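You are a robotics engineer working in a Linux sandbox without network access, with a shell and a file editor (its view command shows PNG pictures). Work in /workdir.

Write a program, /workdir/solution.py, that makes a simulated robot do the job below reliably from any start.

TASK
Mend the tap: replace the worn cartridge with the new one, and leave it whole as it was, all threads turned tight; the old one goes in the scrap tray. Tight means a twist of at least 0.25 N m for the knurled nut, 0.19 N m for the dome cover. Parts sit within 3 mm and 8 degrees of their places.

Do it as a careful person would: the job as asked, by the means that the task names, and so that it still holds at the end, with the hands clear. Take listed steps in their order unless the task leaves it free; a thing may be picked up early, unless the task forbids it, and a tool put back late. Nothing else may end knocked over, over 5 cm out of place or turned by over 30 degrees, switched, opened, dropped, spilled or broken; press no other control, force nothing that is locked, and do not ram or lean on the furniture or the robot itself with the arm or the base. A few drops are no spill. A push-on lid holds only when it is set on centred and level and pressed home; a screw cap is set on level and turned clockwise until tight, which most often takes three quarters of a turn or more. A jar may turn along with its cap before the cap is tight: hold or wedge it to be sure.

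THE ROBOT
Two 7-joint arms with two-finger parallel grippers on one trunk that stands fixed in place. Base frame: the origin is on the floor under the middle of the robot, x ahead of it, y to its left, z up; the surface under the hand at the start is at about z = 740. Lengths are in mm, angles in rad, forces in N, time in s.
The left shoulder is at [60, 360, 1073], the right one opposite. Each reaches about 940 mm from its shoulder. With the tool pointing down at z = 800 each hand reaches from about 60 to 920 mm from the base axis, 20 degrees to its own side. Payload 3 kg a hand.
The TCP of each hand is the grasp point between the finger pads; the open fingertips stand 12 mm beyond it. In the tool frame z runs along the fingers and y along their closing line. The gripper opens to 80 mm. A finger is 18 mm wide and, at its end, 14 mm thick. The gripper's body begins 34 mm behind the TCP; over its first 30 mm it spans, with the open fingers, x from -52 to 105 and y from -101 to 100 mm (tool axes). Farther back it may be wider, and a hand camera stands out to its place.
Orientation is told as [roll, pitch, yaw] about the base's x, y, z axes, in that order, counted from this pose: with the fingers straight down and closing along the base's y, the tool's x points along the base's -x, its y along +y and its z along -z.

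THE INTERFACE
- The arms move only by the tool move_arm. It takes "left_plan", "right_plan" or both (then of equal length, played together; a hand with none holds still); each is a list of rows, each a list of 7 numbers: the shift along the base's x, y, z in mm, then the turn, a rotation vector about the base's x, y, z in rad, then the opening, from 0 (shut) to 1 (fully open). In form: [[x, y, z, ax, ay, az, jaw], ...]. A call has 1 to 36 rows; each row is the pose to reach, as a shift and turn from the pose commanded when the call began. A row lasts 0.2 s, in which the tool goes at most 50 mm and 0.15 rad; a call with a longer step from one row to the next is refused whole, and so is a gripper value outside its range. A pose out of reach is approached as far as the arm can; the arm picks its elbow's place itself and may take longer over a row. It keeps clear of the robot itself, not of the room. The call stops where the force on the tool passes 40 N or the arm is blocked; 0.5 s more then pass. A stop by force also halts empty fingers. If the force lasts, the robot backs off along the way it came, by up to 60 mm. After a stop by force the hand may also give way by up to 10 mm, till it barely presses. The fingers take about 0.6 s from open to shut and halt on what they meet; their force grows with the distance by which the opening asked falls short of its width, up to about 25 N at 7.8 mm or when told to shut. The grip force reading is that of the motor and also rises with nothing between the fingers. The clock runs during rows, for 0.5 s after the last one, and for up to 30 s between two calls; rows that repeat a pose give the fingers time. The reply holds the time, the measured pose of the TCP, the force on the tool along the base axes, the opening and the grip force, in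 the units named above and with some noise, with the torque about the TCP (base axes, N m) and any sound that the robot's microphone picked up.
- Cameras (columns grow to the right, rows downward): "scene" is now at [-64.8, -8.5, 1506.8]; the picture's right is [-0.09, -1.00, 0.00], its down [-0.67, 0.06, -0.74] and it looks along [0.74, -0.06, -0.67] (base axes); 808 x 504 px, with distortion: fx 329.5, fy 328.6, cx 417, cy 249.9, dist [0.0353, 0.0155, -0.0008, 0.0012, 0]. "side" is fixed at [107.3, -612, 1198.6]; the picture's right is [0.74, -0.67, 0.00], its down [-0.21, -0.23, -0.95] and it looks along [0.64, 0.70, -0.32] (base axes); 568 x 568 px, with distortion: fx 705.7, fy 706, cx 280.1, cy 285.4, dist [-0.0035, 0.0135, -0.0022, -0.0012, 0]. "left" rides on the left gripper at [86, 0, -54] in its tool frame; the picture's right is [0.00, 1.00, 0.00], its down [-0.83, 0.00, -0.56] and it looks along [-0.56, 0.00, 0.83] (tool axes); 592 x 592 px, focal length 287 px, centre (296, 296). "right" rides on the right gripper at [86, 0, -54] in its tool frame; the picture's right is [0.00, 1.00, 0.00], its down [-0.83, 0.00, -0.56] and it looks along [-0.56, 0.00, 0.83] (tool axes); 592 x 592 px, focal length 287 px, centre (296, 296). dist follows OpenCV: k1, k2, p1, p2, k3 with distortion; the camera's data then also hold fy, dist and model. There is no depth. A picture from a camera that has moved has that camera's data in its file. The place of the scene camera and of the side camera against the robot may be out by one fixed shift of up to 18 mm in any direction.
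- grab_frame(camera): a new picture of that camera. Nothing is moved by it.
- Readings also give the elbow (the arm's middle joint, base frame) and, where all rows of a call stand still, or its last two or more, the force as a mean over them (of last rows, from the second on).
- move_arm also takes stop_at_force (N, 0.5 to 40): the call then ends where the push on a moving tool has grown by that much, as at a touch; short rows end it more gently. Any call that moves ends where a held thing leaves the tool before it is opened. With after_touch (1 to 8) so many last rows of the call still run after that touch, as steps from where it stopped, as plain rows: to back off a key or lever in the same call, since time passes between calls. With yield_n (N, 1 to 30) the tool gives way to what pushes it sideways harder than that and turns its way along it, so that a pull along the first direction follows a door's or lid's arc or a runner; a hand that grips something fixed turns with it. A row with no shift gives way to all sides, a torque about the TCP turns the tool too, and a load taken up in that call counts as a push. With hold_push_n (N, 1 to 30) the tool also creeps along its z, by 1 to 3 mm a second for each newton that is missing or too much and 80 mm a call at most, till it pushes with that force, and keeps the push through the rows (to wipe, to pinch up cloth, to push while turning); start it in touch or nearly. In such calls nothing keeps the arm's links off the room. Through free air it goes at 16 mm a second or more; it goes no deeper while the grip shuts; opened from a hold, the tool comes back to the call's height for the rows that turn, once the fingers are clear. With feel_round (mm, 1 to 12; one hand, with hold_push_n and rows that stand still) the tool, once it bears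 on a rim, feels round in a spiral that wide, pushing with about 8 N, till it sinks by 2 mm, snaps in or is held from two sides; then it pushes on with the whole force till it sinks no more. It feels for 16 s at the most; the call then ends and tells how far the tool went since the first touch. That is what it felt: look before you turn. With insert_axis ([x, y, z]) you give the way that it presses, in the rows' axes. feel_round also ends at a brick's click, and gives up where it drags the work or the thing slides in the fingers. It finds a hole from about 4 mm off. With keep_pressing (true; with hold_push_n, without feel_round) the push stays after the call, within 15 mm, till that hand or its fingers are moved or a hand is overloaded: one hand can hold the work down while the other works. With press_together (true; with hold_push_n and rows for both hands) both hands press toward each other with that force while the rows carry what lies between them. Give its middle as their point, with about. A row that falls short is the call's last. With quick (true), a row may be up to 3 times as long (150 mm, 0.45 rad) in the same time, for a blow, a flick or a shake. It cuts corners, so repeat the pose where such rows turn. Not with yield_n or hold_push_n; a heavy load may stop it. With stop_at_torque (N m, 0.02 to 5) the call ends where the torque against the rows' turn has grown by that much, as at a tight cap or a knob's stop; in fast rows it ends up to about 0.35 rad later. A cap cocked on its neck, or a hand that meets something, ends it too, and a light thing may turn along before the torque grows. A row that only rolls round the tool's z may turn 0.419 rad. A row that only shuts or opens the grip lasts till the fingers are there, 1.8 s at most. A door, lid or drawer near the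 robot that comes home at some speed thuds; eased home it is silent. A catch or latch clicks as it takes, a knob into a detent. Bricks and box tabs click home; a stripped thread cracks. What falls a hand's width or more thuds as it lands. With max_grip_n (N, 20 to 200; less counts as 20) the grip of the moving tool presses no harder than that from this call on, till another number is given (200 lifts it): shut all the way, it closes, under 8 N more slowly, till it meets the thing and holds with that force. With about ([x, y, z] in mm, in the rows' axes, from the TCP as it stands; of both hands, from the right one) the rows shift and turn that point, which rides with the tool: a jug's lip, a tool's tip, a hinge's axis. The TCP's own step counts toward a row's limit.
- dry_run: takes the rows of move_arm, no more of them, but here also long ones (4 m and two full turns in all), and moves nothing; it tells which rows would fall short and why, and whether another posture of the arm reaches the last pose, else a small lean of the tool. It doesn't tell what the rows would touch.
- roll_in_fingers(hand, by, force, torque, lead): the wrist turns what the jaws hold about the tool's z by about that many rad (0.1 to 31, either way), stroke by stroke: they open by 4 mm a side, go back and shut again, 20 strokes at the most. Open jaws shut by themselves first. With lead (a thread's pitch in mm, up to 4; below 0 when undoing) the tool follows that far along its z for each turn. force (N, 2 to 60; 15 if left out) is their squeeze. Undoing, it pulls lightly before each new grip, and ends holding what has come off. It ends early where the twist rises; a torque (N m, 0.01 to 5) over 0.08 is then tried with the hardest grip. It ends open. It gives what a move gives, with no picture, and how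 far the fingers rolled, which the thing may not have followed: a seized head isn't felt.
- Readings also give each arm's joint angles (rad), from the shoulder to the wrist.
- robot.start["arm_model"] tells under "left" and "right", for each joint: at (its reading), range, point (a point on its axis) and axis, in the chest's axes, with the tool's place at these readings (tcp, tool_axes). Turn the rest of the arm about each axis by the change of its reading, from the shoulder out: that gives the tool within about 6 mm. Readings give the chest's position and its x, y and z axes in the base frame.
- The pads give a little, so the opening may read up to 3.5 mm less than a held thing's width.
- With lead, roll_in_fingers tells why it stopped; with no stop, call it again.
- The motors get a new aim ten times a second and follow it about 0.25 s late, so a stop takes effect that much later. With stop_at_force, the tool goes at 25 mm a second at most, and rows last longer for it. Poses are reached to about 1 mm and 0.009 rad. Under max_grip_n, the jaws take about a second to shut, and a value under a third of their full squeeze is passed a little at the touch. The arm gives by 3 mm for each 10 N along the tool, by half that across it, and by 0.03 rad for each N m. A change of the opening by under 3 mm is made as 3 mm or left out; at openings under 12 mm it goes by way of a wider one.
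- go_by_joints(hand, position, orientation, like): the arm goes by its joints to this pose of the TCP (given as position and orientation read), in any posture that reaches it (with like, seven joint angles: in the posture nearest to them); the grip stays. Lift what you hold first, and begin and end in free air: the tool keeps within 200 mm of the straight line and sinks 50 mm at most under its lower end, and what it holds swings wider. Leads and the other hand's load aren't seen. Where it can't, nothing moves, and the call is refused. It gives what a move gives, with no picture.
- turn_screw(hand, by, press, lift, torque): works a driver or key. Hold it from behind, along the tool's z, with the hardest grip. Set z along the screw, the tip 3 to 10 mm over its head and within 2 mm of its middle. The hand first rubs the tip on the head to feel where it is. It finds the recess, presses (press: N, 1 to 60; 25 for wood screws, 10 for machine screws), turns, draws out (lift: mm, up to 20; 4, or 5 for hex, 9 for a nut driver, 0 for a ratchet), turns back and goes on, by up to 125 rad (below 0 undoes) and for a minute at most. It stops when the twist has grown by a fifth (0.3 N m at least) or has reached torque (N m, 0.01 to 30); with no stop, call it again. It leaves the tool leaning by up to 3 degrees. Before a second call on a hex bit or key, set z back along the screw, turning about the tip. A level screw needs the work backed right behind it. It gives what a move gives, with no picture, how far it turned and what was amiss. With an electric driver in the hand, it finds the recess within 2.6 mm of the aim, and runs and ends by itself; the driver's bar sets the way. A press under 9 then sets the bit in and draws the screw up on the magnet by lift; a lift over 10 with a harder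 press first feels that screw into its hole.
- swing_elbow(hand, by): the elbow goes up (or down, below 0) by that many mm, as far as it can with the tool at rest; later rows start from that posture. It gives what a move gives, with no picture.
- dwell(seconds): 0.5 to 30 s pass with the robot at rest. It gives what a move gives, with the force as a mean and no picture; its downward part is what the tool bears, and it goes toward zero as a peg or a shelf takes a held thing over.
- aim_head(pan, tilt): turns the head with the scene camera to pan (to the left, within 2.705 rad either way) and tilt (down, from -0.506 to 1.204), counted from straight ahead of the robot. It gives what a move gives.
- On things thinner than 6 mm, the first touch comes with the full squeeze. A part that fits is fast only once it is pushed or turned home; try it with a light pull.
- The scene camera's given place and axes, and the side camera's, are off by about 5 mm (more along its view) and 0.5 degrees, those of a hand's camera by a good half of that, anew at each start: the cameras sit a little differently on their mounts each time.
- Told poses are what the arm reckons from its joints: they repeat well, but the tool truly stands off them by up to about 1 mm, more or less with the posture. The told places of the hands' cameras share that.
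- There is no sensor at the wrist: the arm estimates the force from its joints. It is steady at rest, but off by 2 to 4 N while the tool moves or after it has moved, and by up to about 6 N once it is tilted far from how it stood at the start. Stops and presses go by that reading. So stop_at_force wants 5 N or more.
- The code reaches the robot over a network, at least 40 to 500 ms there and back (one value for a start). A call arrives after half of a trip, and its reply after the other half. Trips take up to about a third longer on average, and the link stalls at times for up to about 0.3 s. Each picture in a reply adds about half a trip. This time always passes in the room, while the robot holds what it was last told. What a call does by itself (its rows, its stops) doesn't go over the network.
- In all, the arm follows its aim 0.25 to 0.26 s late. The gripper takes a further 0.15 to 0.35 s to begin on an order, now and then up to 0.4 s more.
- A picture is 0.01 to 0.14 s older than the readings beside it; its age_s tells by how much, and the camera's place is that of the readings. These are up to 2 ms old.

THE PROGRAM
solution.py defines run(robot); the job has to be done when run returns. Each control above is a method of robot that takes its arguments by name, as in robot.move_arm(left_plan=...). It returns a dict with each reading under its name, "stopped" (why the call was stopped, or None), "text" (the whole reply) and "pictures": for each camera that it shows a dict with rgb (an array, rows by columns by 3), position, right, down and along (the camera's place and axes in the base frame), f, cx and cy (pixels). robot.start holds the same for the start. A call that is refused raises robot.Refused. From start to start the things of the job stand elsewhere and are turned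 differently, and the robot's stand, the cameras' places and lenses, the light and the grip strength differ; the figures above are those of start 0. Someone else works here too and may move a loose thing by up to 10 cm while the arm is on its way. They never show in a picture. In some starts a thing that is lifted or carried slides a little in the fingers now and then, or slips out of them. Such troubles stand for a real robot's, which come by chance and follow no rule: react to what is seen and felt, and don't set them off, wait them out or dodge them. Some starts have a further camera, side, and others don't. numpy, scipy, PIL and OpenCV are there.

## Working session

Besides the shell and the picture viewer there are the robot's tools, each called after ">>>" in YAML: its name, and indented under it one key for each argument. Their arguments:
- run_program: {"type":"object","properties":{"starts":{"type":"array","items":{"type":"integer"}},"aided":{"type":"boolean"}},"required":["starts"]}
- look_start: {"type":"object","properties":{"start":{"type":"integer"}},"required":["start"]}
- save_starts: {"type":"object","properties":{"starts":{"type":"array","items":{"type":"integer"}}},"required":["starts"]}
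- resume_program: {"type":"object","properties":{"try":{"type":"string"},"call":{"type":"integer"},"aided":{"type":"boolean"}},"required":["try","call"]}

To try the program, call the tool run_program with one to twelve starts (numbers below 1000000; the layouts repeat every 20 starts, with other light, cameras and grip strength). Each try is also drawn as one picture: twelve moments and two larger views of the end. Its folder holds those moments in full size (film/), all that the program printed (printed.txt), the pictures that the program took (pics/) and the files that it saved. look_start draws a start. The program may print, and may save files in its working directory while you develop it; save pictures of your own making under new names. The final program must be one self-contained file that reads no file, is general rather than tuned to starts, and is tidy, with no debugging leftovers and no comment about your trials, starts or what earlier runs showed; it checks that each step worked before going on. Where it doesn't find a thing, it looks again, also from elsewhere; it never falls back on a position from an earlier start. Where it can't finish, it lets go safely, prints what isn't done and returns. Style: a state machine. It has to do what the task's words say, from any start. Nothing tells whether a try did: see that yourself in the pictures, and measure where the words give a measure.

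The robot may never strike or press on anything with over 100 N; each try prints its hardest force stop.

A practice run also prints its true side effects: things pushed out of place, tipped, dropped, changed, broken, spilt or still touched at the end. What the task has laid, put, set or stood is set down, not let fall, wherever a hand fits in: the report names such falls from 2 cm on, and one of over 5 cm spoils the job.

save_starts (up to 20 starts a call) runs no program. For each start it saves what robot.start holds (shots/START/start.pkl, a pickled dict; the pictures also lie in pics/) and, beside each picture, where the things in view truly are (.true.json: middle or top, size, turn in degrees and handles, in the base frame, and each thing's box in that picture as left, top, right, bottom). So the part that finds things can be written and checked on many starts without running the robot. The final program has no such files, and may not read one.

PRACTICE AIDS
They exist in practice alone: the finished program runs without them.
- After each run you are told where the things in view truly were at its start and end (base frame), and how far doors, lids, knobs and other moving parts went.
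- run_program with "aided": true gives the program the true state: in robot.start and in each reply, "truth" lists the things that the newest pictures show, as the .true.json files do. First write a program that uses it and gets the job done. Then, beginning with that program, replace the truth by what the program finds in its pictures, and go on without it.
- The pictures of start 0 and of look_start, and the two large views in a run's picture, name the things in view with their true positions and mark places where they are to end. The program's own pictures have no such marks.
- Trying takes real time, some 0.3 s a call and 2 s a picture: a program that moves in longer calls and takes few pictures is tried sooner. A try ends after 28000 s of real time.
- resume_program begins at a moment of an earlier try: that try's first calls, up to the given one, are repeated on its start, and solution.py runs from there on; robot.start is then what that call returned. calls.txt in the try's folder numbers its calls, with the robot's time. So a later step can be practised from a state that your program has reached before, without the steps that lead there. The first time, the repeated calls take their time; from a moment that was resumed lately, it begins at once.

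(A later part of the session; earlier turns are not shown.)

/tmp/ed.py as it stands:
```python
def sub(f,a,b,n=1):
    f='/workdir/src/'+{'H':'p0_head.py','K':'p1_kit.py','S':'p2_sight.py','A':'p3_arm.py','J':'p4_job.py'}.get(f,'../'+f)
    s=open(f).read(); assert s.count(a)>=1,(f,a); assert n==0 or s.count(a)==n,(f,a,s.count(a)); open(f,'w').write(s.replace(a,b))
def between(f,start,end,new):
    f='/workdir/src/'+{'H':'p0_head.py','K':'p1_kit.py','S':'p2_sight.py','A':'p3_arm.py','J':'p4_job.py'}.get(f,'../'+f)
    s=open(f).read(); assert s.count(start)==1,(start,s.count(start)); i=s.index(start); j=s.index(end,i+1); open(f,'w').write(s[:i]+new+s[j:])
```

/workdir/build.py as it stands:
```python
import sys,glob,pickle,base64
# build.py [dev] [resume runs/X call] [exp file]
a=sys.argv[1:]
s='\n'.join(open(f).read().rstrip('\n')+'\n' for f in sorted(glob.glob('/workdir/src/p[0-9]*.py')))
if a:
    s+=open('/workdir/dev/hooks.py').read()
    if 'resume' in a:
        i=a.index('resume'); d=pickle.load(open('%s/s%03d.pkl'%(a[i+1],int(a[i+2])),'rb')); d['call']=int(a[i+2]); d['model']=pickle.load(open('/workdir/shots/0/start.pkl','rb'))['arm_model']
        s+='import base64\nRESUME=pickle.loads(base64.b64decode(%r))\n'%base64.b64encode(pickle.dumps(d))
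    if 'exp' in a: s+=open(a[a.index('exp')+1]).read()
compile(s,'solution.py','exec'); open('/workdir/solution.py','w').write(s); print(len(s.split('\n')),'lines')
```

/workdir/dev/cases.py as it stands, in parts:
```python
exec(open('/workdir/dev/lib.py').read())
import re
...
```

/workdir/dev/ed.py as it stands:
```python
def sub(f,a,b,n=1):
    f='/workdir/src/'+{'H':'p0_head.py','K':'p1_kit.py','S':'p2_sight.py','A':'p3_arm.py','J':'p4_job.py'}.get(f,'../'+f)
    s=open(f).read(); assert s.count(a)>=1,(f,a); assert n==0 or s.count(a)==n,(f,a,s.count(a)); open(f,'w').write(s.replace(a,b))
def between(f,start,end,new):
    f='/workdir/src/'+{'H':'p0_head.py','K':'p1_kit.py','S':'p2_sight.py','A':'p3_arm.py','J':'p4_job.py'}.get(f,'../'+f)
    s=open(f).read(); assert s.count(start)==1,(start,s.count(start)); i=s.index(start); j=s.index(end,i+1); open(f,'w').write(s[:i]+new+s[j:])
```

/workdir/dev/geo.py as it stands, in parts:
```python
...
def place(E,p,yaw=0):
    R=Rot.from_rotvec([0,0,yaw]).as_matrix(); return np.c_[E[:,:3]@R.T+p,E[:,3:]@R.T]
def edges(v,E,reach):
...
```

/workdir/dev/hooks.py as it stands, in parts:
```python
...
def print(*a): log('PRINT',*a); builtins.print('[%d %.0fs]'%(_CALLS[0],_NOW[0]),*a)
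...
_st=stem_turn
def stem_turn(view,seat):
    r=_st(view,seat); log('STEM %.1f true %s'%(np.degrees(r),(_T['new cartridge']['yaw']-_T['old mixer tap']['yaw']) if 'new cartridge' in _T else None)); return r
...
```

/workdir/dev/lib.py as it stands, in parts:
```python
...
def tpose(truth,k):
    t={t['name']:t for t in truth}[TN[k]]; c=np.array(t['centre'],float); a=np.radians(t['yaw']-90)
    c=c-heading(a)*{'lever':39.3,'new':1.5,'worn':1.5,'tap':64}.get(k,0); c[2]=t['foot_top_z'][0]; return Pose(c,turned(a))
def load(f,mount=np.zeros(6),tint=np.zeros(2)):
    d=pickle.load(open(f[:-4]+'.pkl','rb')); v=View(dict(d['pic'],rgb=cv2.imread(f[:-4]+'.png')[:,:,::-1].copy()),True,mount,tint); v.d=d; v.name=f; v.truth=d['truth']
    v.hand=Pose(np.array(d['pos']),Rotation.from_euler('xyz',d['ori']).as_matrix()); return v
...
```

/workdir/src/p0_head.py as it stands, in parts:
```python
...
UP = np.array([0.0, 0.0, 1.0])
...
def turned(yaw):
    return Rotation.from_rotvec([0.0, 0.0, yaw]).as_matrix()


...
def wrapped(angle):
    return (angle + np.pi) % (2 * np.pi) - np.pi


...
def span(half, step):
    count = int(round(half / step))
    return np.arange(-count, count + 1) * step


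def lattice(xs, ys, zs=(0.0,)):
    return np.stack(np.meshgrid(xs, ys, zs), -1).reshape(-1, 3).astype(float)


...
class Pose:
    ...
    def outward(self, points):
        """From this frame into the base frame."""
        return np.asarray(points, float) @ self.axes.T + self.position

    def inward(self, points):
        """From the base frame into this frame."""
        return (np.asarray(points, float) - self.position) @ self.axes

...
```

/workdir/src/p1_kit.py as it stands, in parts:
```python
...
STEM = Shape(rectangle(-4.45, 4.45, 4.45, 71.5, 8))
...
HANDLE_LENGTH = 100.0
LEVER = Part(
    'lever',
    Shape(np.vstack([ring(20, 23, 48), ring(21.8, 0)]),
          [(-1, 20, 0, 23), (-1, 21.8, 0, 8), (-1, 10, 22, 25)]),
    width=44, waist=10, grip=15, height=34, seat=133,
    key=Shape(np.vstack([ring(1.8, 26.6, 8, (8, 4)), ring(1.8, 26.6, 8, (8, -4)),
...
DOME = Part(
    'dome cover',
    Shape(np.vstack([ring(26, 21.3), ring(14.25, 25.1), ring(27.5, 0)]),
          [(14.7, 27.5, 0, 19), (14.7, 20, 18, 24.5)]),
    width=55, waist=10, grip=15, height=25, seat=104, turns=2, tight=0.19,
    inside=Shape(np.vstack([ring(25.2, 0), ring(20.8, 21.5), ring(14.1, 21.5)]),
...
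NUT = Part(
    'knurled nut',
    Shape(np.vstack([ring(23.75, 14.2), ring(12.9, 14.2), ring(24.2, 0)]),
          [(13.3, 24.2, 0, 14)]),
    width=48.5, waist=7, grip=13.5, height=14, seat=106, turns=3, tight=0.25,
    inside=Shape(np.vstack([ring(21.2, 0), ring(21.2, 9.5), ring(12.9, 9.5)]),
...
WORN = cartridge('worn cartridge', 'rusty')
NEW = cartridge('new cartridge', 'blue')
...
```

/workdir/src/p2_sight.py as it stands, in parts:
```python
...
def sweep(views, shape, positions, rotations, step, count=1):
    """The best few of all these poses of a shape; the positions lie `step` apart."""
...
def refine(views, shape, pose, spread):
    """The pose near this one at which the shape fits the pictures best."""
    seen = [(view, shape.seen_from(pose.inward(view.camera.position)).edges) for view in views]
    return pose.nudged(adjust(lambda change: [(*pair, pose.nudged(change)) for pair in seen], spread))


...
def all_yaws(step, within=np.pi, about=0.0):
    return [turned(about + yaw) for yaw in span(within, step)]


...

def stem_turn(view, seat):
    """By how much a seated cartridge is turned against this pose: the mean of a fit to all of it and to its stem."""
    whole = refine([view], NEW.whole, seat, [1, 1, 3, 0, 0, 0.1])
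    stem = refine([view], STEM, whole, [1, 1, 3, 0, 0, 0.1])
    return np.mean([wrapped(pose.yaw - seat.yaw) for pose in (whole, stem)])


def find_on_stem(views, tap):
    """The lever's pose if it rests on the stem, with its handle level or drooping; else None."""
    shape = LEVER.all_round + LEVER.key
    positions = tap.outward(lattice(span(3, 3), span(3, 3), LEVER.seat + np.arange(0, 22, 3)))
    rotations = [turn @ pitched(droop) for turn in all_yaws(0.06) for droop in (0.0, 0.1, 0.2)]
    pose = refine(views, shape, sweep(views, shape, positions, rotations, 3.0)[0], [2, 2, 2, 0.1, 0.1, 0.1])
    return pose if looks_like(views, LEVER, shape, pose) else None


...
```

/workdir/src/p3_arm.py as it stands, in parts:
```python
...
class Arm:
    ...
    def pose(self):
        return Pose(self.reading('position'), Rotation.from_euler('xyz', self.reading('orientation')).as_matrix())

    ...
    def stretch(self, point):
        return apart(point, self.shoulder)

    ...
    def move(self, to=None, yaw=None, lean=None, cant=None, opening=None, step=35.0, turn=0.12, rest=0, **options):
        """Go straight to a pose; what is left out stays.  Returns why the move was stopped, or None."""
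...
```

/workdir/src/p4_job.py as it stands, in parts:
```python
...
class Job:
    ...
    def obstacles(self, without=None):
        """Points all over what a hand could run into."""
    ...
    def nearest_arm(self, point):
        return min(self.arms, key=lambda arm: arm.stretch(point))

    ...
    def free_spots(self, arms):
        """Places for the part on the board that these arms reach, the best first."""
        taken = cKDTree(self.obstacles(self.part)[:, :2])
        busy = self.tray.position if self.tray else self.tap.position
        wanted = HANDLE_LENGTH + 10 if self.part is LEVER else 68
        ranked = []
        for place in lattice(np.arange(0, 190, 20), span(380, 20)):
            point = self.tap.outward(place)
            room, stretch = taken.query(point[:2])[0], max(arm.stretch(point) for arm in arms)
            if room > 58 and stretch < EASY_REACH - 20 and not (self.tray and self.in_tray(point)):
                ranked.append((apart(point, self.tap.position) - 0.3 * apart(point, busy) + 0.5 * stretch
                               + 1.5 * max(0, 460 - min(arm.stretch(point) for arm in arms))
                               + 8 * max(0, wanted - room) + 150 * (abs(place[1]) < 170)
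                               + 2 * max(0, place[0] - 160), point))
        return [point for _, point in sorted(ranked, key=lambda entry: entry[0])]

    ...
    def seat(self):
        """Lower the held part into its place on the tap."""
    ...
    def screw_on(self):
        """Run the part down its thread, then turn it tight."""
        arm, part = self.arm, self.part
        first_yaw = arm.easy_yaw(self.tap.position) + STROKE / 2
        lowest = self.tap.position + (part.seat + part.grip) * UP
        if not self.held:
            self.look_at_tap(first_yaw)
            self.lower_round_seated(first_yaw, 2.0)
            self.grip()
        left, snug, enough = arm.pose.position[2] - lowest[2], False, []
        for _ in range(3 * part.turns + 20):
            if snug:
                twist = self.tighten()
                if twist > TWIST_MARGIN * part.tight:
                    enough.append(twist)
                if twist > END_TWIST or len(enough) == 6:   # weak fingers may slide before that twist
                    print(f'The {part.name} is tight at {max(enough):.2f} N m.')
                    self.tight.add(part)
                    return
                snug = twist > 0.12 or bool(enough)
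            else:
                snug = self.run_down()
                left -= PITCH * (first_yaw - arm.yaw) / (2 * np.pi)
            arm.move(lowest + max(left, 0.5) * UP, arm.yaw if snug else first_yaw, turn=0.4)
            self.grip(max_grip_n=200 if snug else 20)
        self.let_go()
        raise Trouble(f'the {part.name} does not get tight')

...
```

```bash
cd /workdir; ls runs/049_start5 | head -30; ls shots/5 shots/5/pics
```

```text
calls.txt
film
film.png
log.txt
m001.pkl
m004.pkl
m007.pkl
m008.pkl
m010.pkl
m012.pkl
m014.pkl
m016.pkl
m019.pkl
m030.pkl
m033.pkl
m036.pkl
m039.pkl
m042.pkl
m046.pkl
m047.pkl
m049.pkl
m051.pkl
m053.pkl
m055.pkl
m058.pkl
m062.pkl
m065.pkl
m085.pkl
m091.pkl
m1000.pkl
shots/5:
pics
start.pkl

shots/5/pics:
000_left.json
000_left.png
000_left.true.json
000_right.json
000_right.png
000_right.true.json
000_scene.json
000_scene.png
000_scene.true.json
000_side.json
000_side.png
000_side.true.json
```

View /workdir/start0/pics/000_scene.png

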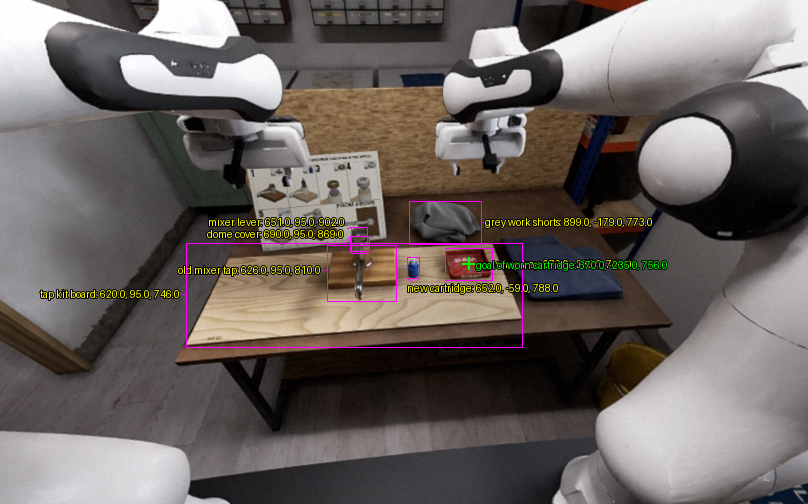

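```bash
cd /workdir; cat > /tmp/e1.py <<'E'
exec(open('/tmp/ed.py').read())
between('S','def stem_turn(','def find_on_stem','''def stem_turn(view, seat):
    """By how much a seated cartridge is turned against this pose: the mean of a fit to its stem and to all of it."""
    near = seat.position + lattice(span(1.5, 0.5), span(1.5, 0.5))
    stem, = sweep([view], STEM, near, all_yaws(0.02, 0.12, seat.yaw), 0.5)
    stem = refine([view], STEM, stem, [1, 1, 0.5, 0, 0, 0.1])
    whole = refine([view], NEW.whole, stem, [1, 1, 3, 0, 0, 0.1])
    return np.mean([wrapped(pose.yaw - seat.yaw) for pose in (stem, whole)])


''')
sub('J','''            arm.move(lowest + max(left, 0.5) * UP, arm.yaw if snug else first_yaw, turn=0.4)
''','''            arm.move(lowest + max(left, 0.5) * UP)
            if not snug:
                arm.move(yaw=first_yaw, turn=0.4)
''')
sub('J','''        """Places for the part on the board that these arms reach, the best first."""''','''        """Places for the part that these arms reach, the best first: roomy, near, and far from the board's edges."""''')
sub('J','''+ 2 * max(0, place[0] - 160), point))''','''+ 2 * max(0, abs(place[0] - 80) - 20), point))''')
E
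python /tmp/e1.py
cat > /tmp/spots.py <<'E'
exec(open('/workdir/dev/lib.py').read())
class R:
    Refused=Exception
for s in range(20):
    st=pickle.load(open('/workdir/shots/%d/start.pkl'%s,'rb')); R.start=st
    T={}
    for f in glob.glob('/workdir/shots/%d/pics/*.true.json'%s):
        j=json.load(open(f)); j=j if isinstance(j,list) else j.get('things',j)
        for t in j:
            if 'centre' in t: T[t['name']]=t
    tr=list(T.values())
    job=Job(R); job.tap=tpose(tr,'tap'); job.tap.position[2]=752
    job.tray=tpose(tr,'tray'); job.loose[NEW]=tpose(tr,'new')
    arm=job.nearest_arm(job.tap.position); out=[]
    for p in (LEVER,DOME,NUT):
        job.part=p; sp=job.free_spots([arm])[0]; job.stack.pop()
        out.append((*job.tap.inward(sp)[:2].round().astype(int).tolist(),round(arm.stretch(sp))))
        best=max(span(np.pi,.2),key=lambda y:cKDTree(job.obstacles(p)[:,:2]).query(Pose(sp,turned(y)).outward(p.whole.cloud)[:,:2])[0].min())
        job.loose[p]=Pose(sp,turned(best))
    job.part=WORN; job.stack.pop(); rel=job.free_spots(job.arms)
    print(s,job.tap.position[:2],arm.side,out,'relay',job.tap.inward(rel[0])[:2].round() if rel else None, 'tray',round(arm.stretch(job.tray.position)),'new',round(arm.stretch(job.loose[NEW].position)))
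E
python /tmp/spots.py
```

```text
0 [690.  95.] left [(100, -220, 532), (60, -320, 573), (20, -180, 616)] relay [120. 180.] tray 852 new 726
1 [690.  45.] left [(100, -220, 538), (60, -320, 570), (20, -180, 625)] relay [100. 180.] tray 887 new 804
2 [640. 145.] left [(100, -220, 480), (20, -180, 561), (60, -320, 530)] relay [ 40. 180.] tray 781 new 613
3 [640.  95.] left [(100, -220, 482), (20, -180, 566), (60, -320, 523)] relay [120. 160.] tray 725 new 730
4 [590.  95.] left [(60, -220, 472), (60, -360, 479), (140, -180, 399)] relay [100. 180.] tray 783 new 679
5 [690.  95.] left [(100, -220, 532), (60, -320, 573), (20, -180, 616)] relay [ 60. 180.] tray 852 new 722
6 [590. 245.] left [(80, -220, 462), (60, -320, 513), (0, -180, 534)] relay [100. 320.] tray 600 new 496
7 [640. 195.] left [(100, -220, 483), (20, -180, 560), (60, -320, 543)] relay [ 40. 180.] tray 747 new 567
8 [590. 145.] left [(60, -220, 470), (60, -360, 492), (140, -180, 392)] relay [100. 180.] tray 746 new 652
9 [690.  95.] left [(100, -220, 532), (60, -320, 572), (20, -180, 616)] relay [100. 180.] tray 852 new 779
10 [640. 245.] left [(100, -220, 491), (20, -180, 564), (60, -320, 559)] relay [ 20. 180.] tray 715 new 544
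11 [590. 195.] left [(60, -220, 473), (60, -360, 509), (140, -180, 390)] relay [160. 100.] tray 612 new 642
12 [640. 195.] left [(100, -220, 483), (20, -180, 560), (60, -320, 543)] relay [100. 320.] tray 634 new 533
13 [640.  45.] left [(100, -220, 489), (60, -320, 520), (20, -180, 576)] relay [ 140. -140.] tray 723 new 677
14 [690. 245.] left [(100, -220, 540), (20, -180, 613), (60, -320, 606)] relay [ 60. 200.] tray 755 new 569
15 [640.  45.] left [(100, -220, 489), (60, -320, 520), (20, -180, 576)] relay [ 40. 180.] tray 854 new 666
16 [540.  95.] left [(60, -220, 422), (60, -360, 431), (0, -280, 480)] relay [  0. 180.] tray 664 new 552
17 [690. 245.] left [(100, -220, 540), (20, -180, 613), (60, -320, 606)] relay [100. 340.] tray 683 new 573
18 [690. 195.] left [(100, -220, 533), (20, -180, 610), (60, -320, 591)] relay [100. 180.] tray 785 new 729
19 [690.  95.] left [(100, -220, 532), (60, -320, 572), (20, -180, 616)] relay [180. 180.] tray 800 new 713
```

```bash
cd /workdir; cat > /tmp/e1.py <<'E'
exec(open('/tmp/ed.py').read())
sub('J','''+ 2 * max(0, abs(place[0] - 80) - 20), point))''','''+ 0.03 * (place[0] - 90) ** 2, point))''')
E
python /tmp/e1.py; python /tmp/spots.py
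```

```text
0 [690.  95.] left [(100, -220, 532), (80, -360, 558), (20, -180, 616)] relay [120. 180.] tray 852 new 726
1 [690.  45.] left [(100, -220, 538), (80, -360, 552), (20, -180, 625)] relay [100. 180.] tray 887 new 804
2 [640. 145.] left [(100, -220, 480), (60, -320, 530), (20, -180, 561)] relay [ 40. 180.] tray 781 new 613
3 [640.  95.] left [(100, -220, 482), (60, -320, 523), (20, -180, 566)] relay [120. 160.] tray 725 new 730
4 [590.  95.] left [(80, -220, 452), (80, -360, 460), (100, 180, 619)] relay [160.  80.] tray 783 new 679
5 [690.  95.] left [(100, -220, 532), (80, -360, 558), (20, -180, 616)] relay [ 60. 180.] tray 852 new 722
6 [590. 245.] left [(80, -220, 462), (80, -360, 512), (0, -180, 534)] relay [120. 300.] tray 600 new 496
7 [640. 195.] left [(100, -220, 483), (60, -320, 543), (20, -180, 560)] relay [ 40. 180.] tray 747 new 567
8 [590. 145.] left [(80, -220, 450), (80, -360, 473), (120, 180, 569)] relay [160.  80.] tray 746 new 652
9 [690.  95.] left [(100, -220, 532), (80, -360, 558), (20, -180, 616)] relay [100. 180.] tray 852 new 779
10 [640. 245.] left [(100, -220, 491), (60, -320, 559), (20, -180, 564)] relay [140. 240.] tray 715 new 544
11 [590. 195.] left [(80, -220, 453), (80, -360, 491), (0, -180, 530)] relay [140. 120.] tray 612 new 642
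12 [640. 195.] left [(100, -220, 483), (60, -320, 543), (20, -180, 560)] relay [100. 320.] tray 634 new 533
13 [640.  45.] left [(100, -220, 489), (80, -360, 502), (20, -180, 576)] relay [ 140. -140.] tray 723 new 677
14 [690. 245.] left [(100, -220, 540), (60, -320, 606), (20, -180, 613)] relay [ 60. 200.] tray 755 new 569
15 [640.  45.] left [(100, -220, 489), (80, -360, 502), (20, -180, 576)] relay [ 60. 180.] tray 854 new 666
16 [540.  95.] left [(60, -220, 422), (60, -360, 431), (140, -180, 350)] relay [160.  80.] tray 664 new 552
17 [690. 245.] left [(100, -220, 540), (60, -320, 606), (20, -180, 613)] relay [100. 340.] tray 683 new 573
18 [690. 195.] left [(100, -220, 533), (60, -320, 591), (100, 180, 632)] relay [140. 260.] tray 785 new 729
19 [690.  95.] left [(100, -220, 532), (80, -360, 558), (20, -180, 616)] relay [140. 140.] tray 800 new 713
```

```bash
cd /workdir; cat > /tmp/e1.py <<'E'
exec(open('/tmp/ed.py').read())
sub('J','''+ 0.03 * (place[0] - 90) ** 2, point))''','''+ 2 * max(0, place[0] - foremost), point))''')
sub('J','''        wanted = HANDLE_LENGTH + 10 if self.part is LEVER else 68
''','''        wanted, foremost = (HANDLE_LENGTH + 10, 100) if self.part is LEVER else (68, 160)
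''')
E
python /tmp/e1.py; python /tmp/spots.py; sed -i 's/(HANDLE_LENGTH + 10, 100)/(HANDLE_LENGTH + 10, 160)/' src/p4_job.py; echo OLD; python /tmp/spots.py;  sed -i 's/(HANDLE_LENGTH + 10, 160)/(HANDLE_LENGTH + 10, 100)/' src/p4_job.py
```

```text
0 [690.  95.] left [(100, -220, 532), (20, -180, 616), (180, -180, 458)] relay [120. 180.] tray 852 new 726
1 [690.  45.] left [(100, -220, 538), (20, -180, 625), (180, -180, 470)] relay [100. 180.] tray 887 new 804
2 [640. 145.] left [(100, -220, 480), (20, -180, 561), (20, -280, 564)] relay [ 40. 180.] tray 781 new 613
3 [640.  95.] left [(100, -220, 482), (20, -180, 566), (20, -280, 560)] relay [160.  80.] tray 725 new 730
4 [590.  95.] left [(60, -220, 472), (140, -180, 399), (20, -300, 511)] relay [100. 180.] tray 783 new 679
5 [690.  95.] left [(100, -220, 532), (20, -180, 616), (180, -180, 458)] relay [ 60. 180.] tray 852 new 722
6 [590. 245.] left [(80, -220, 462), (0, -180, 534), (0, -280, 555)] relay [160. 300.] tray 600 new 496
7 [640. 195.] left [(100, -220, 483), (20, -180, 560), (20, -280, 572)] relay [ 40. 180.] tray 747 new 567
8 [590. 145.] left [(60, -220, 470), (140, -180, 392), (20, -300, 517)] relay [120. 180.] tray 746 new 652
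9 [690.  95.] left [(100, -220, 532), (20, -180, 616), (180, -180, 458)] relay [120. 180.] tray 852 new 779
10 [640. 245.] left [(100, -220, 491), (20, -180, 564), (20, -280, 584)] relay [ 20. 180.] tray 715 new 544
11 [590. 195.] left [(60, -220, 473), (20, -300, 528), (140, -180, 390)] relay [160. 100.] tray 612 new 642
12 [640. 195.] left [(100, -220, 483), (20, -180, 560), (20, -280, 572)] relay [160. 300.] tray 634 new 533
13 [640.  45.] left [(100, -220, 489), (20, -180, 576), (20, -280, 561)] relay [160. -80.] tray 723 new 677
14 [690. 245.] left [(100, -220, 540), (20, -180, 613), (180, -180, 455)] relay [ 40. 180.] tray 755 new 569
15 [640.  45.] left [(100, -220, 489), (20, -180, 576), (20, -280, 561)] relay [ 40. 180.] tray 854 new 666
16 [540.  95.] left [(20, -220, 462), (100, -180, 389), (0, -320, 483)] relay [  0. 180.] tray 664 new 552
17 [690. 245.] left [(100, -220, 540), (20, -180, 613), (180, -180, 455)] relay [160. 320.] tray 683 new 573
18 [690. 195.] left [(100, -220, 533), (20, -180, 610), (180, -180, 450)] relay [120. 180.] tray 785 new 729
19 [690.  95.] left [(100, -220, 532), (20, -180, 616), (180, -180, 458)] relay [180. 180.] tray 800 new 713
OLD
0 [690.  95.] left [(160, -180, 478), (60, -180, 576), (120, -280, 510)] relay [120. 180.] tray 852 new 726
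1 [690.  45.] left [(160, -180, 489), (60, -180, 586), (120, -280, 511)] relay [100. 180.] tray 887 new 804
2 [640. 145.] left [(120, -220, 460), (40, -180, 541), (120, -320, 472)] relay [ 40. 180.] tray 781 new 613
3 [640.  95.] left [(120, -220, 462), (40, -180, 547), (120, -320, 463)] relay [160.  80.] tray 725 new 730
4 [590.  95.] left [(60, -220, 472), (140, -180, 399), (20, -300, 511)] relay [100. 180.] tray 783 new 679
5 [690.  95.] left [(160, -180, 478), (60, -180, 576), (120, -280, 510)] relay [ 60. 180.] tray 852 new 722
6 [590. 245.] left [(80, -220, 462), (0, -180, 534), (0, -280, 555)] relay [160. 300.] tray 600 new 496
7 [640. 195.] left [(120, -220, 463), (40, -180, 540), (140, -320, 466)] relay [ 40. 180.] tray 747 new 567
8 [590. 145.] left [(60, -220, 470), (140, -180, 392), (20, -300, 517)] relay [120. 180.] tray 746 new 652
9 [690.  95.] left [(160, -180, 477), (60, -180, 576), (120, -280, 510)] relay [120. 180.] tray 852 new 779
10 [640. 245.] left [(120, -220, 472), (40, -180, 544), (160, -300, 459)] relay [ 20. 180.] tray 715 new 544
11 [590. 195.] left [(60, -220, 473), (20, -300, 528), (140, -180, 390)] relay [160. 100.] tray 612 new 642
12 [640. 195.] left [(120, -220, 463), (40, -180, 540), (140, -320, 467)] relay [160. 300.] tray 634 new 533
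13 [640.  45.] left [(140, -200, 455), (120, -300, 460), (0, -280, 581)] relay [160. -80.] tray 723 new 677
14 [690. 245.] left [(160, -180, 475), (60, -180, 574), (120, -280, 536)] relay [ 40. 180.] tray 755 new 569
15 [640.  45.] left [(140, -200, 455), (120, -300, 460), (0, -280, 581)] relay [ 40. 180.] tray 854 new 666
16 [540.  95.] left [(20, -220, 462), (100, -180, 389), (0, -320, 483)] relay [  0. 180.] tray 664 new 552
17 [690. 245.] left [(160, -180, 474), (60, -180, 574), (120, -280, 536)] relay [160. 320.] tray 683 new 573
18 [690. 195.] left [(160, -180, 470), (60, -180, 570), (120, -280, 523)] relay [120. 180.] tray 785 new 729
19 [690.  95.] left [(160, -180, 477), (60, -180, 576), (120, -280, 510)] relay [180. 180.] tray 800 new 713
```

```bash
cd /workdir; cat > /tmp/e1.py <<'E'
exec(open('/tmp/ed.py').read())
sub('J','''+ 2 * max(0, place[0] - foremost), point))''','''+ 2 * max(0, place[0] - 120), point))''')
sub('J','''        wanted, foremost = (HANDLE_LENGTH + 10, 100) if self.part is LEVER else (68, 160)
''','''        wanted = HANDLE_LENGTH + 10 if self.part is LEVER else 68
''')
sub('J','''"""Places for the part that these arms reach, the best first: roomy, near, and far from the board's edges."""''','''"""Places for the part that these arms reach, the best first: roomy, near, and back from the front edge."""''')
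E
python /tmp/e1.py; python /tmp/spots.py; awk 'length>120{print FILENAME": "FNR}' src/*.py; diff -r /tmp/src_044 src
```

```text
0 [690.  95.] left [(120, -220, 512), (40, -180, 596), (120, -320, 513)] relay [120. 180.] tray 852 new 726
1 [690.  45.] left [(120, -220, 519), (40, -180, 605), (120, -320, 510)] relay [100. 180.] tray 887 new 804
2 [640. 145.] left [(120, -220, 460), (40, -180, 541), (120, -320, 472)] relay [ 40. 180.] tray 781 new 613
3 [640.  95.] left [(120, -220, 462), (40, -180, 547), (120, -320, 463)] relay [120. 160.] tray 725 new 730
4 [590.  95.] left [(60, -220, 472), (20, -300, 511), (140, -180, 399)] relay [100. 180.] tray 783 new 679
5 [690.  95.] left [(120, -220, 512), (40, -180, 596), (120, -320, 513)] relay [ 60. 180.] tray 852 new 722
6 [590. 245.] left [(80, -220, 462), (0, -180, 534), (0, -280, 555)] relay [120. 300.] tray 600 new 496
7 [640. 195.] left [(120, -220, 463), (40, -180, 540), (120, -320, 485)] relay [ 40. 180.] tray 747 new 567
8 [590. 145.] left [(60, -220, 470), (20, -300, 517), (100, -380, 461)] relay [120. 180.] tray 746 new 652
9 [690.  95.] left [(120, -220, 512), (40, -180, 596), (120, -320, 513)] relay [120. 180.] tray 852 new 779
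10 [640. 245.] left [(120, -220, 472), (40, -180, 544), (120, -320, 504)] relay [ 20. 180.] tray 715 new 544
11 [590. 195.] left [(60, -220, 473), (20, -300, 528), (120, -380, 463)] relay [160. 100.] tray 612 new 642
12 [640. 195.] left [(120, -220, 463), (40, -180, 540), (120, -320, 486)] relay [120. 320.] tray 634 new 533
13 [640.  45.] left [(120, -220, 470), (40, -180, 557), (120, -320, 460)] relay [160. -80.] tray 723 new 677
14 [690. 245.] left [(120, -220, 521), (40, -180, 594), (120, -320, 550)] relay [ 40. 180.] tray 755 new 569
15 [640.  45.] left [(120, -220, 470), (40, -180, 557), (120, -320, 460)] relay [ 40. 180.] tray 854 new 666
16 [540.  95.] left [(20, -220, 462), (100, -180, 389), (0, -320, 483)] relay [  0. 180.] tray 664 new 552
17 [690. 245.] left [(120, -220, 521), (40, -180, 594), (120, -320, 550)] relay [120. 340.] tray 683 new 573
18 [690. 195.] left [(120, -220, 513), (40, -180, 590), (120, -320, 533)] relay [120. 180.] tray 785 new 729
19 [690.  95.] left [(120, -220, 512), (40, -180, 596), (120, -320, 513)] relay [180. 180.] tray 800 new 713
diff -r /tmp/src_044/p0_head.py src/p0_head.py
7a8
> import re
diff -r /tmp/src_044/p1_kit.py src/p1_kit.py
121a122,124
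> STEM = Shape(rectangle(-4.45, 4.45, 4.45, 71.5, 8))
> 
> 
diff -r /tmp/src_044/p2_sight.py src/p2_sight.py
379a380,388
> def stem_turn(view, seat):
>     """By how much a seated cartridge is turned against this pose: the mean of a fit to its stem and to all of it."""
>     near = seat.position + lattice(span(1.5, 0.5), span(1.5, 0.5))
>     stem, = sweep([view], STEM, near, all_yaws(0.02, 0.12, seat.yaw), 0.5)
>     stem = refine([view], STEM, stem, [1, 1, 0.5, 0, 0, 0.1])
>     whole = refine([view], NEW.whole, stem, [1, 1, 3, 0, 0, 0.1])
>     return np.mean([wrapped(pose.yaw - seat.yaw) for pose in (stem, whole)])
> 
> 
diff -r /tmp/src_044/p3_arm.py src/p3_arm.py
80a81
>         self.sounds = ''
117a119,122
>     def listen(self):
>         """Forget the sounds that came so far."""
>         self.sounds = ''
> 
119c124,129
<         return any(f'heard: {sound}' in self.reply['text'] for sound in sounds)
---
>         """Which of these sounds came last, or None."""
>         return next(reversed(re.findall('|'.join(sounds), self.sounds)), None)
> 
>     def play(self, poses, **options):
>         self.reply = self.robot.move_arm(**{f'{self.side}_plan': self.rows(poses)}, **options)
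>         self.sounds += ''.join(re.findall('heard:(.*)', self.reply['text']))
179c189
<             self.reply = self.robot.move_arm(**{f'{self.side}_plan': self.rows(batch)}, **options)
---
>             self.play(batch, **options)
208,209c218
<         self.reply = self.robot.move_arm(**{f'{self.side}_plan': self.rows([self.aim] * 4)},
<                                          hold_push_n=8, feel_round=radius)
---
>         self.play([self.aim] * 4, hold_push_n=8, feel_round=radius)
diff -r /tmp/src_044/p4_job.py src/p4_job.py
31a32,33
> STEM_PLAY = 0.03            # by which the cartridge may stand turned against the tap
> FIRM_PRESS = 25.0           # on the lever, even if it snaps sooner
365c367
<         """Places for the part on the board that these arms reach, the best first."""
---
>         """Places for the part that these arms reach, the best first: roomy, near, and back from the front edge."""
377c379
<                                + 2 * max(0, place[0] - 160), point))
---
>                                + 2 * max(0, place[0] - 120), point))
557a560,563
>     def lever_yaw(self):
>         """A yaw at which the fingers take the hub of the lever on the tap, clear of its handle."""
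>         return self.arm.wrist_yaw(self.tap.yaw + 0.7 * self.arm.outer_side, self.tap.position)
> 
580c586
<             yaw = arm.wrist_yaw(self.tap.yaw + 0.7 * arm.outer_side, self.tap.position)
---
>             yaw = self.lever_yaw()
628a635
>         arm.listen()
920a928
>             arm.listen()
961a970,971
>         if part is NEW:
>             self.straighten()
974a985,996
>     def straighten(self):
>         """Turn the seated cartridge to the middle of its play: on a stem that is askew the lever jams."""
>         arm = self.arm
>         for _ in range(3):
>             askew = stem_turn(self.look_at_tap(), self.seat_pose(NEW))
>             if abs(askew) < STEM_PLAY:
>                 return
>             self.lower_round_seated(arm.yaw)
>             self.grip(max_grip_n=200)
>             arm.move(yaw=arm.yaw - askew, rest=1)
>             self.let_go()
> 
1004c1026,1028
<             arm.move(lowest + max(left, 0.5) * UP, arm.yaw if snug else first_yaw, turn=0.4)
---
>             arm.move(lowest + max(left, 0.5) * UP)
>             if not snug:
>                 arm.move(yaw=first_yaw, turn=0.4)
1026a1051,1055
>     @property
>     def snapped(self):
>         """Whether the lever was heard to snap on, and not to pop off since."""
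>         return self.arm.heard('snap', 'pop') == 'snap'
> 
1028c1057
<         """Press the lever on to the stem with the shut fingertips; True if it is heard to snap."""
---
>         """Press the lever on till it has snapped and stays under a light pull; True if it does."""
1030d1058
<         snapped = bool(self.held) and arm.heard('snap')
1033,1034c1061,1071
<         if snapped:
<             return True
---
>         for pull in (2.0, 1.5, 1.5, 1.5):
>             self.press_lever()
>             if self.snapped and self.bears_pull(pull):
>                 return True
>             print('The lever has not caught; it is pressed again.')
>             arm.listen()
>         return False
> 
>     def press_lever(self):
>         """Press on the lever's hub with the shut fingertips, harder step by step."""
>         arm = self.arm
1039,1041c1076
<             stopped = arm.shift(-2, step=1, rest=1)
<             snapped = arm.heard('snap', 'click')
<             if snapped or stopped:
---
>             if arm.shift(-2, step=1, rest=1) or (self.snapped and arm.push > FIRM_PRESS):
1043,1044c1078,1091
<         arm.move(top + 20 * UP, step=8)
<         return snapped
---
>         arm.move(top + 20 * UP, step=4)
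> 
>     def bears_pull(self, pull):
>         """Whether the lever stays on its stem while the hand tries to rise with it by so much."""
>         arm = self.arm
>         self.lower_round_seated(self.lever_yaw())
>         self.grip(max_grip_n=200)
>         height = arm.pose.position[2]
>         arm.shift(pull, step=1, rest=1)
>         risen = arm.pose.position[2] - height
>         arm.shift(-pull)
>         self.let_go()
>         self.rise()
>         return risen < 0.5 and self.snapped
```

```bash
cd /workdir; sed -n '/ SPOT /,/CAL/p' runs/049_start13/log.txt | head -16 | cut -c1-330; echo; sed -n '/ SPOT /,/CAL/p' runs/049_start2/log.txt | head -14 | cut -c1-330
```

```text
  19   26.5 SPOT [502.  226.6 748.8]
  20   26.5 STANCE (array([502. , 226.6, 760.8]), np.float64(-0.6), 0.0, 0.0)
  21   31.6    move l 21 [ 20.    1.2 -20. ] 2.48  -> [501.8, 226.5, 948.7] [0.002, 0.002, -0.597] F [-2.2, 0.1, 0.5] Mz 0.24 op 0.0 23.9 
  22   33.6    move l 7 [   0.    0. -174.] 0.00  -> [502.1, 226.4, 774.6] [0.0, 0.002, -0.601] F [0.6, 1.1, 0.5] Mz 0.2 op 0.0 23.9 
  23   36.4    move l 26 [  0.   0. -26.] 0.00 {'stop_at_force': 6} -> [501.7, 226.8, 764.4] [0.0, 0.002, -0.601] F [-0.1, 1.4, -0.9] Mz 0.14 op 0.0 24.3 ['stopped in row 12 (left hand): the force on the tool passed its limit at 40 N (the readings are from after the']
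  24   37.4    move l 2 [ 0.   0.  -2.5] 0.00  -> [501.6, 226.9, 764.1] [0.0, 0.0, -0.601] F [-1.9, 2.5, 4.9] Mz 0.12 op 0.0 0.0 
  25   38.2    move l 1 [0.  0.  2.5] 0.00  -> [501.6, 226.9, 764.2] [0.0, 0.001, -0.599] F [-0.1, 1.7, -0.8] Mz 0.16 op 0.0 0.0 
  26   39.5    move l 1 [ 0.  0. 30.] 0.00  -> [501.5, 226.7, 794.0] [0.004, -0.002, -0.6] F [-0.6, 0.4, -0.8] Mz 0.15 op 79.9 0.0 
  26   39.5 CAL left [ 0.6  0.8 -2.2] [-1.4 -2.2  0.1] board 752.2 [641.   45.8 752.2] yaw 179.7 tilt 0.0 ERR [1.  0.8 0.2] -0.3 truetilt 0 stale [0.66, 0.63, 0.63, 0.75, 0.8]
  45   79.2 SPOT [502.2 246.6 752.2]
  47   83.3    move l 16 [  68.6 -234.3  -20. ] -1.85  -> [587.7, 1.3, 951.5] [-0.004, 0.0, -2.445] F [-0.3, 0.8, 0.6] Mz 0.19 op 79.9 0.1 
  48   83.3    picture left
  48   83.3 TAP [640.6  44.9 752.2] yaw 179.7 tilt 0.0 ERR [ 0.6 -0.1  0.2] -0.3 truetilt 0 [0.73, 0.91]
  49   85.0    move l 2 [53.4 43.8  0. ] 0.00  -> [640.5, 44.7, 952.0] [0.0, 0.002, -2.444] F [-0.5, 1.6, -0.4] Mz 0.08 op 60.1 0.1 
  50   85.8    move l 1 [  0.   0. -15.] 0.00  -> [640.4, 44.4, 937.6] [-0.002, 0.002, -2.444] F [0.3, 1.7, 0.6] Mz 0.15 op 60.1 0.1 
  51   88.4    move l 10 [  0.   0. -37.] 0.00 {'stop_at_force': 10} -> [640.6, 44.5, 899.8] [-0.002, 0.0, -2.444] F [0.5, 1.9, 0.6] Mz 0.0 op 60.1 0.0 

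  19   26.6 SPOT [520.7 324.4 753.7]
  20   26.6 STANCE (array([520.7, 324.4, 765.7]), np.float64(-0.6), 0.0, 0.0)
  21   31.6    move l 20 [ 19.6   3.9 -20. ] 2.35  -> [519.9, 325.0, 953.6] [0.002, 0.0, -0.597] F [1.0, 0.4, -0.3] Mz 0.01 op 0.0 30.4 
  22   33.6    move l 7 [   0.    0. -174.] 0.00  -> [520.9, 324.2, 779.8] [0.001, 0.0, -0.6] F [2.2, 0.3, 1.6] Mz 0.1 op 0.0 30.7 
  23   38.1    move l 26 [  0.   0. -26.] 0.00 {'stop_at_force': 6} -> [520.0, 325.3, 764.0] [0.001, 0.0, -0.6] F [0.8, 0.6, 1.2] Mz 0.17 op 0.0 30.7 ['stopped in row 20 (left hand): the force on the tool changed by as much as was asked; the commanded pose now l']
  24   39.1    move l 2 [ 0.   0.  -2.5] -0.00  -> [520.1, 325.3, 764.0] [0.0, 0.002, -0.6] F [-2.5, 3.5, 6.2] Mz 0.11 op 0.0 30.5 
  25   39.9    move l 1 [0.  0.  2.5] 0.00  -> [520.5, 324.4, 764.1] [0.001, 0.0, -0.6] F [1.4, 0.5, 0.4] Mz 0.15 op 0.0 30.4 
  26   41.2    move l 1 [ 0.  0. 30.] 0.00  -> [520.1, 325.2, 793.6] [0.0, 0.004, -0.602] F [0.3, 0.5, -0.5] Mz 0.02 op 79.6 0.0 
  26   41.2 CAL left [ 1.2 -0.9  3.4] [0.  4.9 2. ] board 752.1 [640.3 144.2 752.1] yaw 179.9 tilt 0.0 ERR [ 0.3 -0.8  0.1] -0.1 truetilt 0 stale [0.67, 0.61, 0.62, 0.69, 0.75]
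  48   86.1 SPOT [520.7 364.4 752.1]
  50   88.6    move l 8 [  85.7 -262.4  -20. ] 0.56  -> [587.1, 98.6, 952.5] [-0.005, -0.002, -2.438] F [1.4, 0.8, -0.1] Mz -0.09 op 79.6 0.0 
  51   88.6    picture left
  51   88.6 TAP [639.9 143.8 752.1] yaw 179.9 tilt 0.0 ERR [-0.1 -1.2  0.1] -0.1 truetilt 0 [0.69, 0.55]
  52   89.9    move l 2 [53.3 44.7  0. ] 0.00  -> [639.9, 143.4, 952.8] [-0.004, -0.005, -2.444] F [1.1, 0.1, -0.1] Mz 0.0 op 59.4 0.1 
```

```bash
cd /workdir; cat > /tmp/e1.py <<'E'
exec(open('/tmp/ed.py').read())
sub('J','''"""Turn the seated cartridge to the middle of its play: on a stem that is askew the lever jams."""''','''"""Turn the seated cartridge to the middle of its play, so that its stem stands square for the lever."""''')
E
python /tmp/e1.py; python build.py; awk 'length>120{print FILENAME": "FNR}' solution.py; cp solution.py dev/solution_051.py; md5sum solution.py; grep -n -i -E 'truth|pickle|open\(|trial|start [0-9]|debug' solution.py
```

```text
2114 lines
ce94b1326537b670f0de9a149f5798f0  solution.py
```

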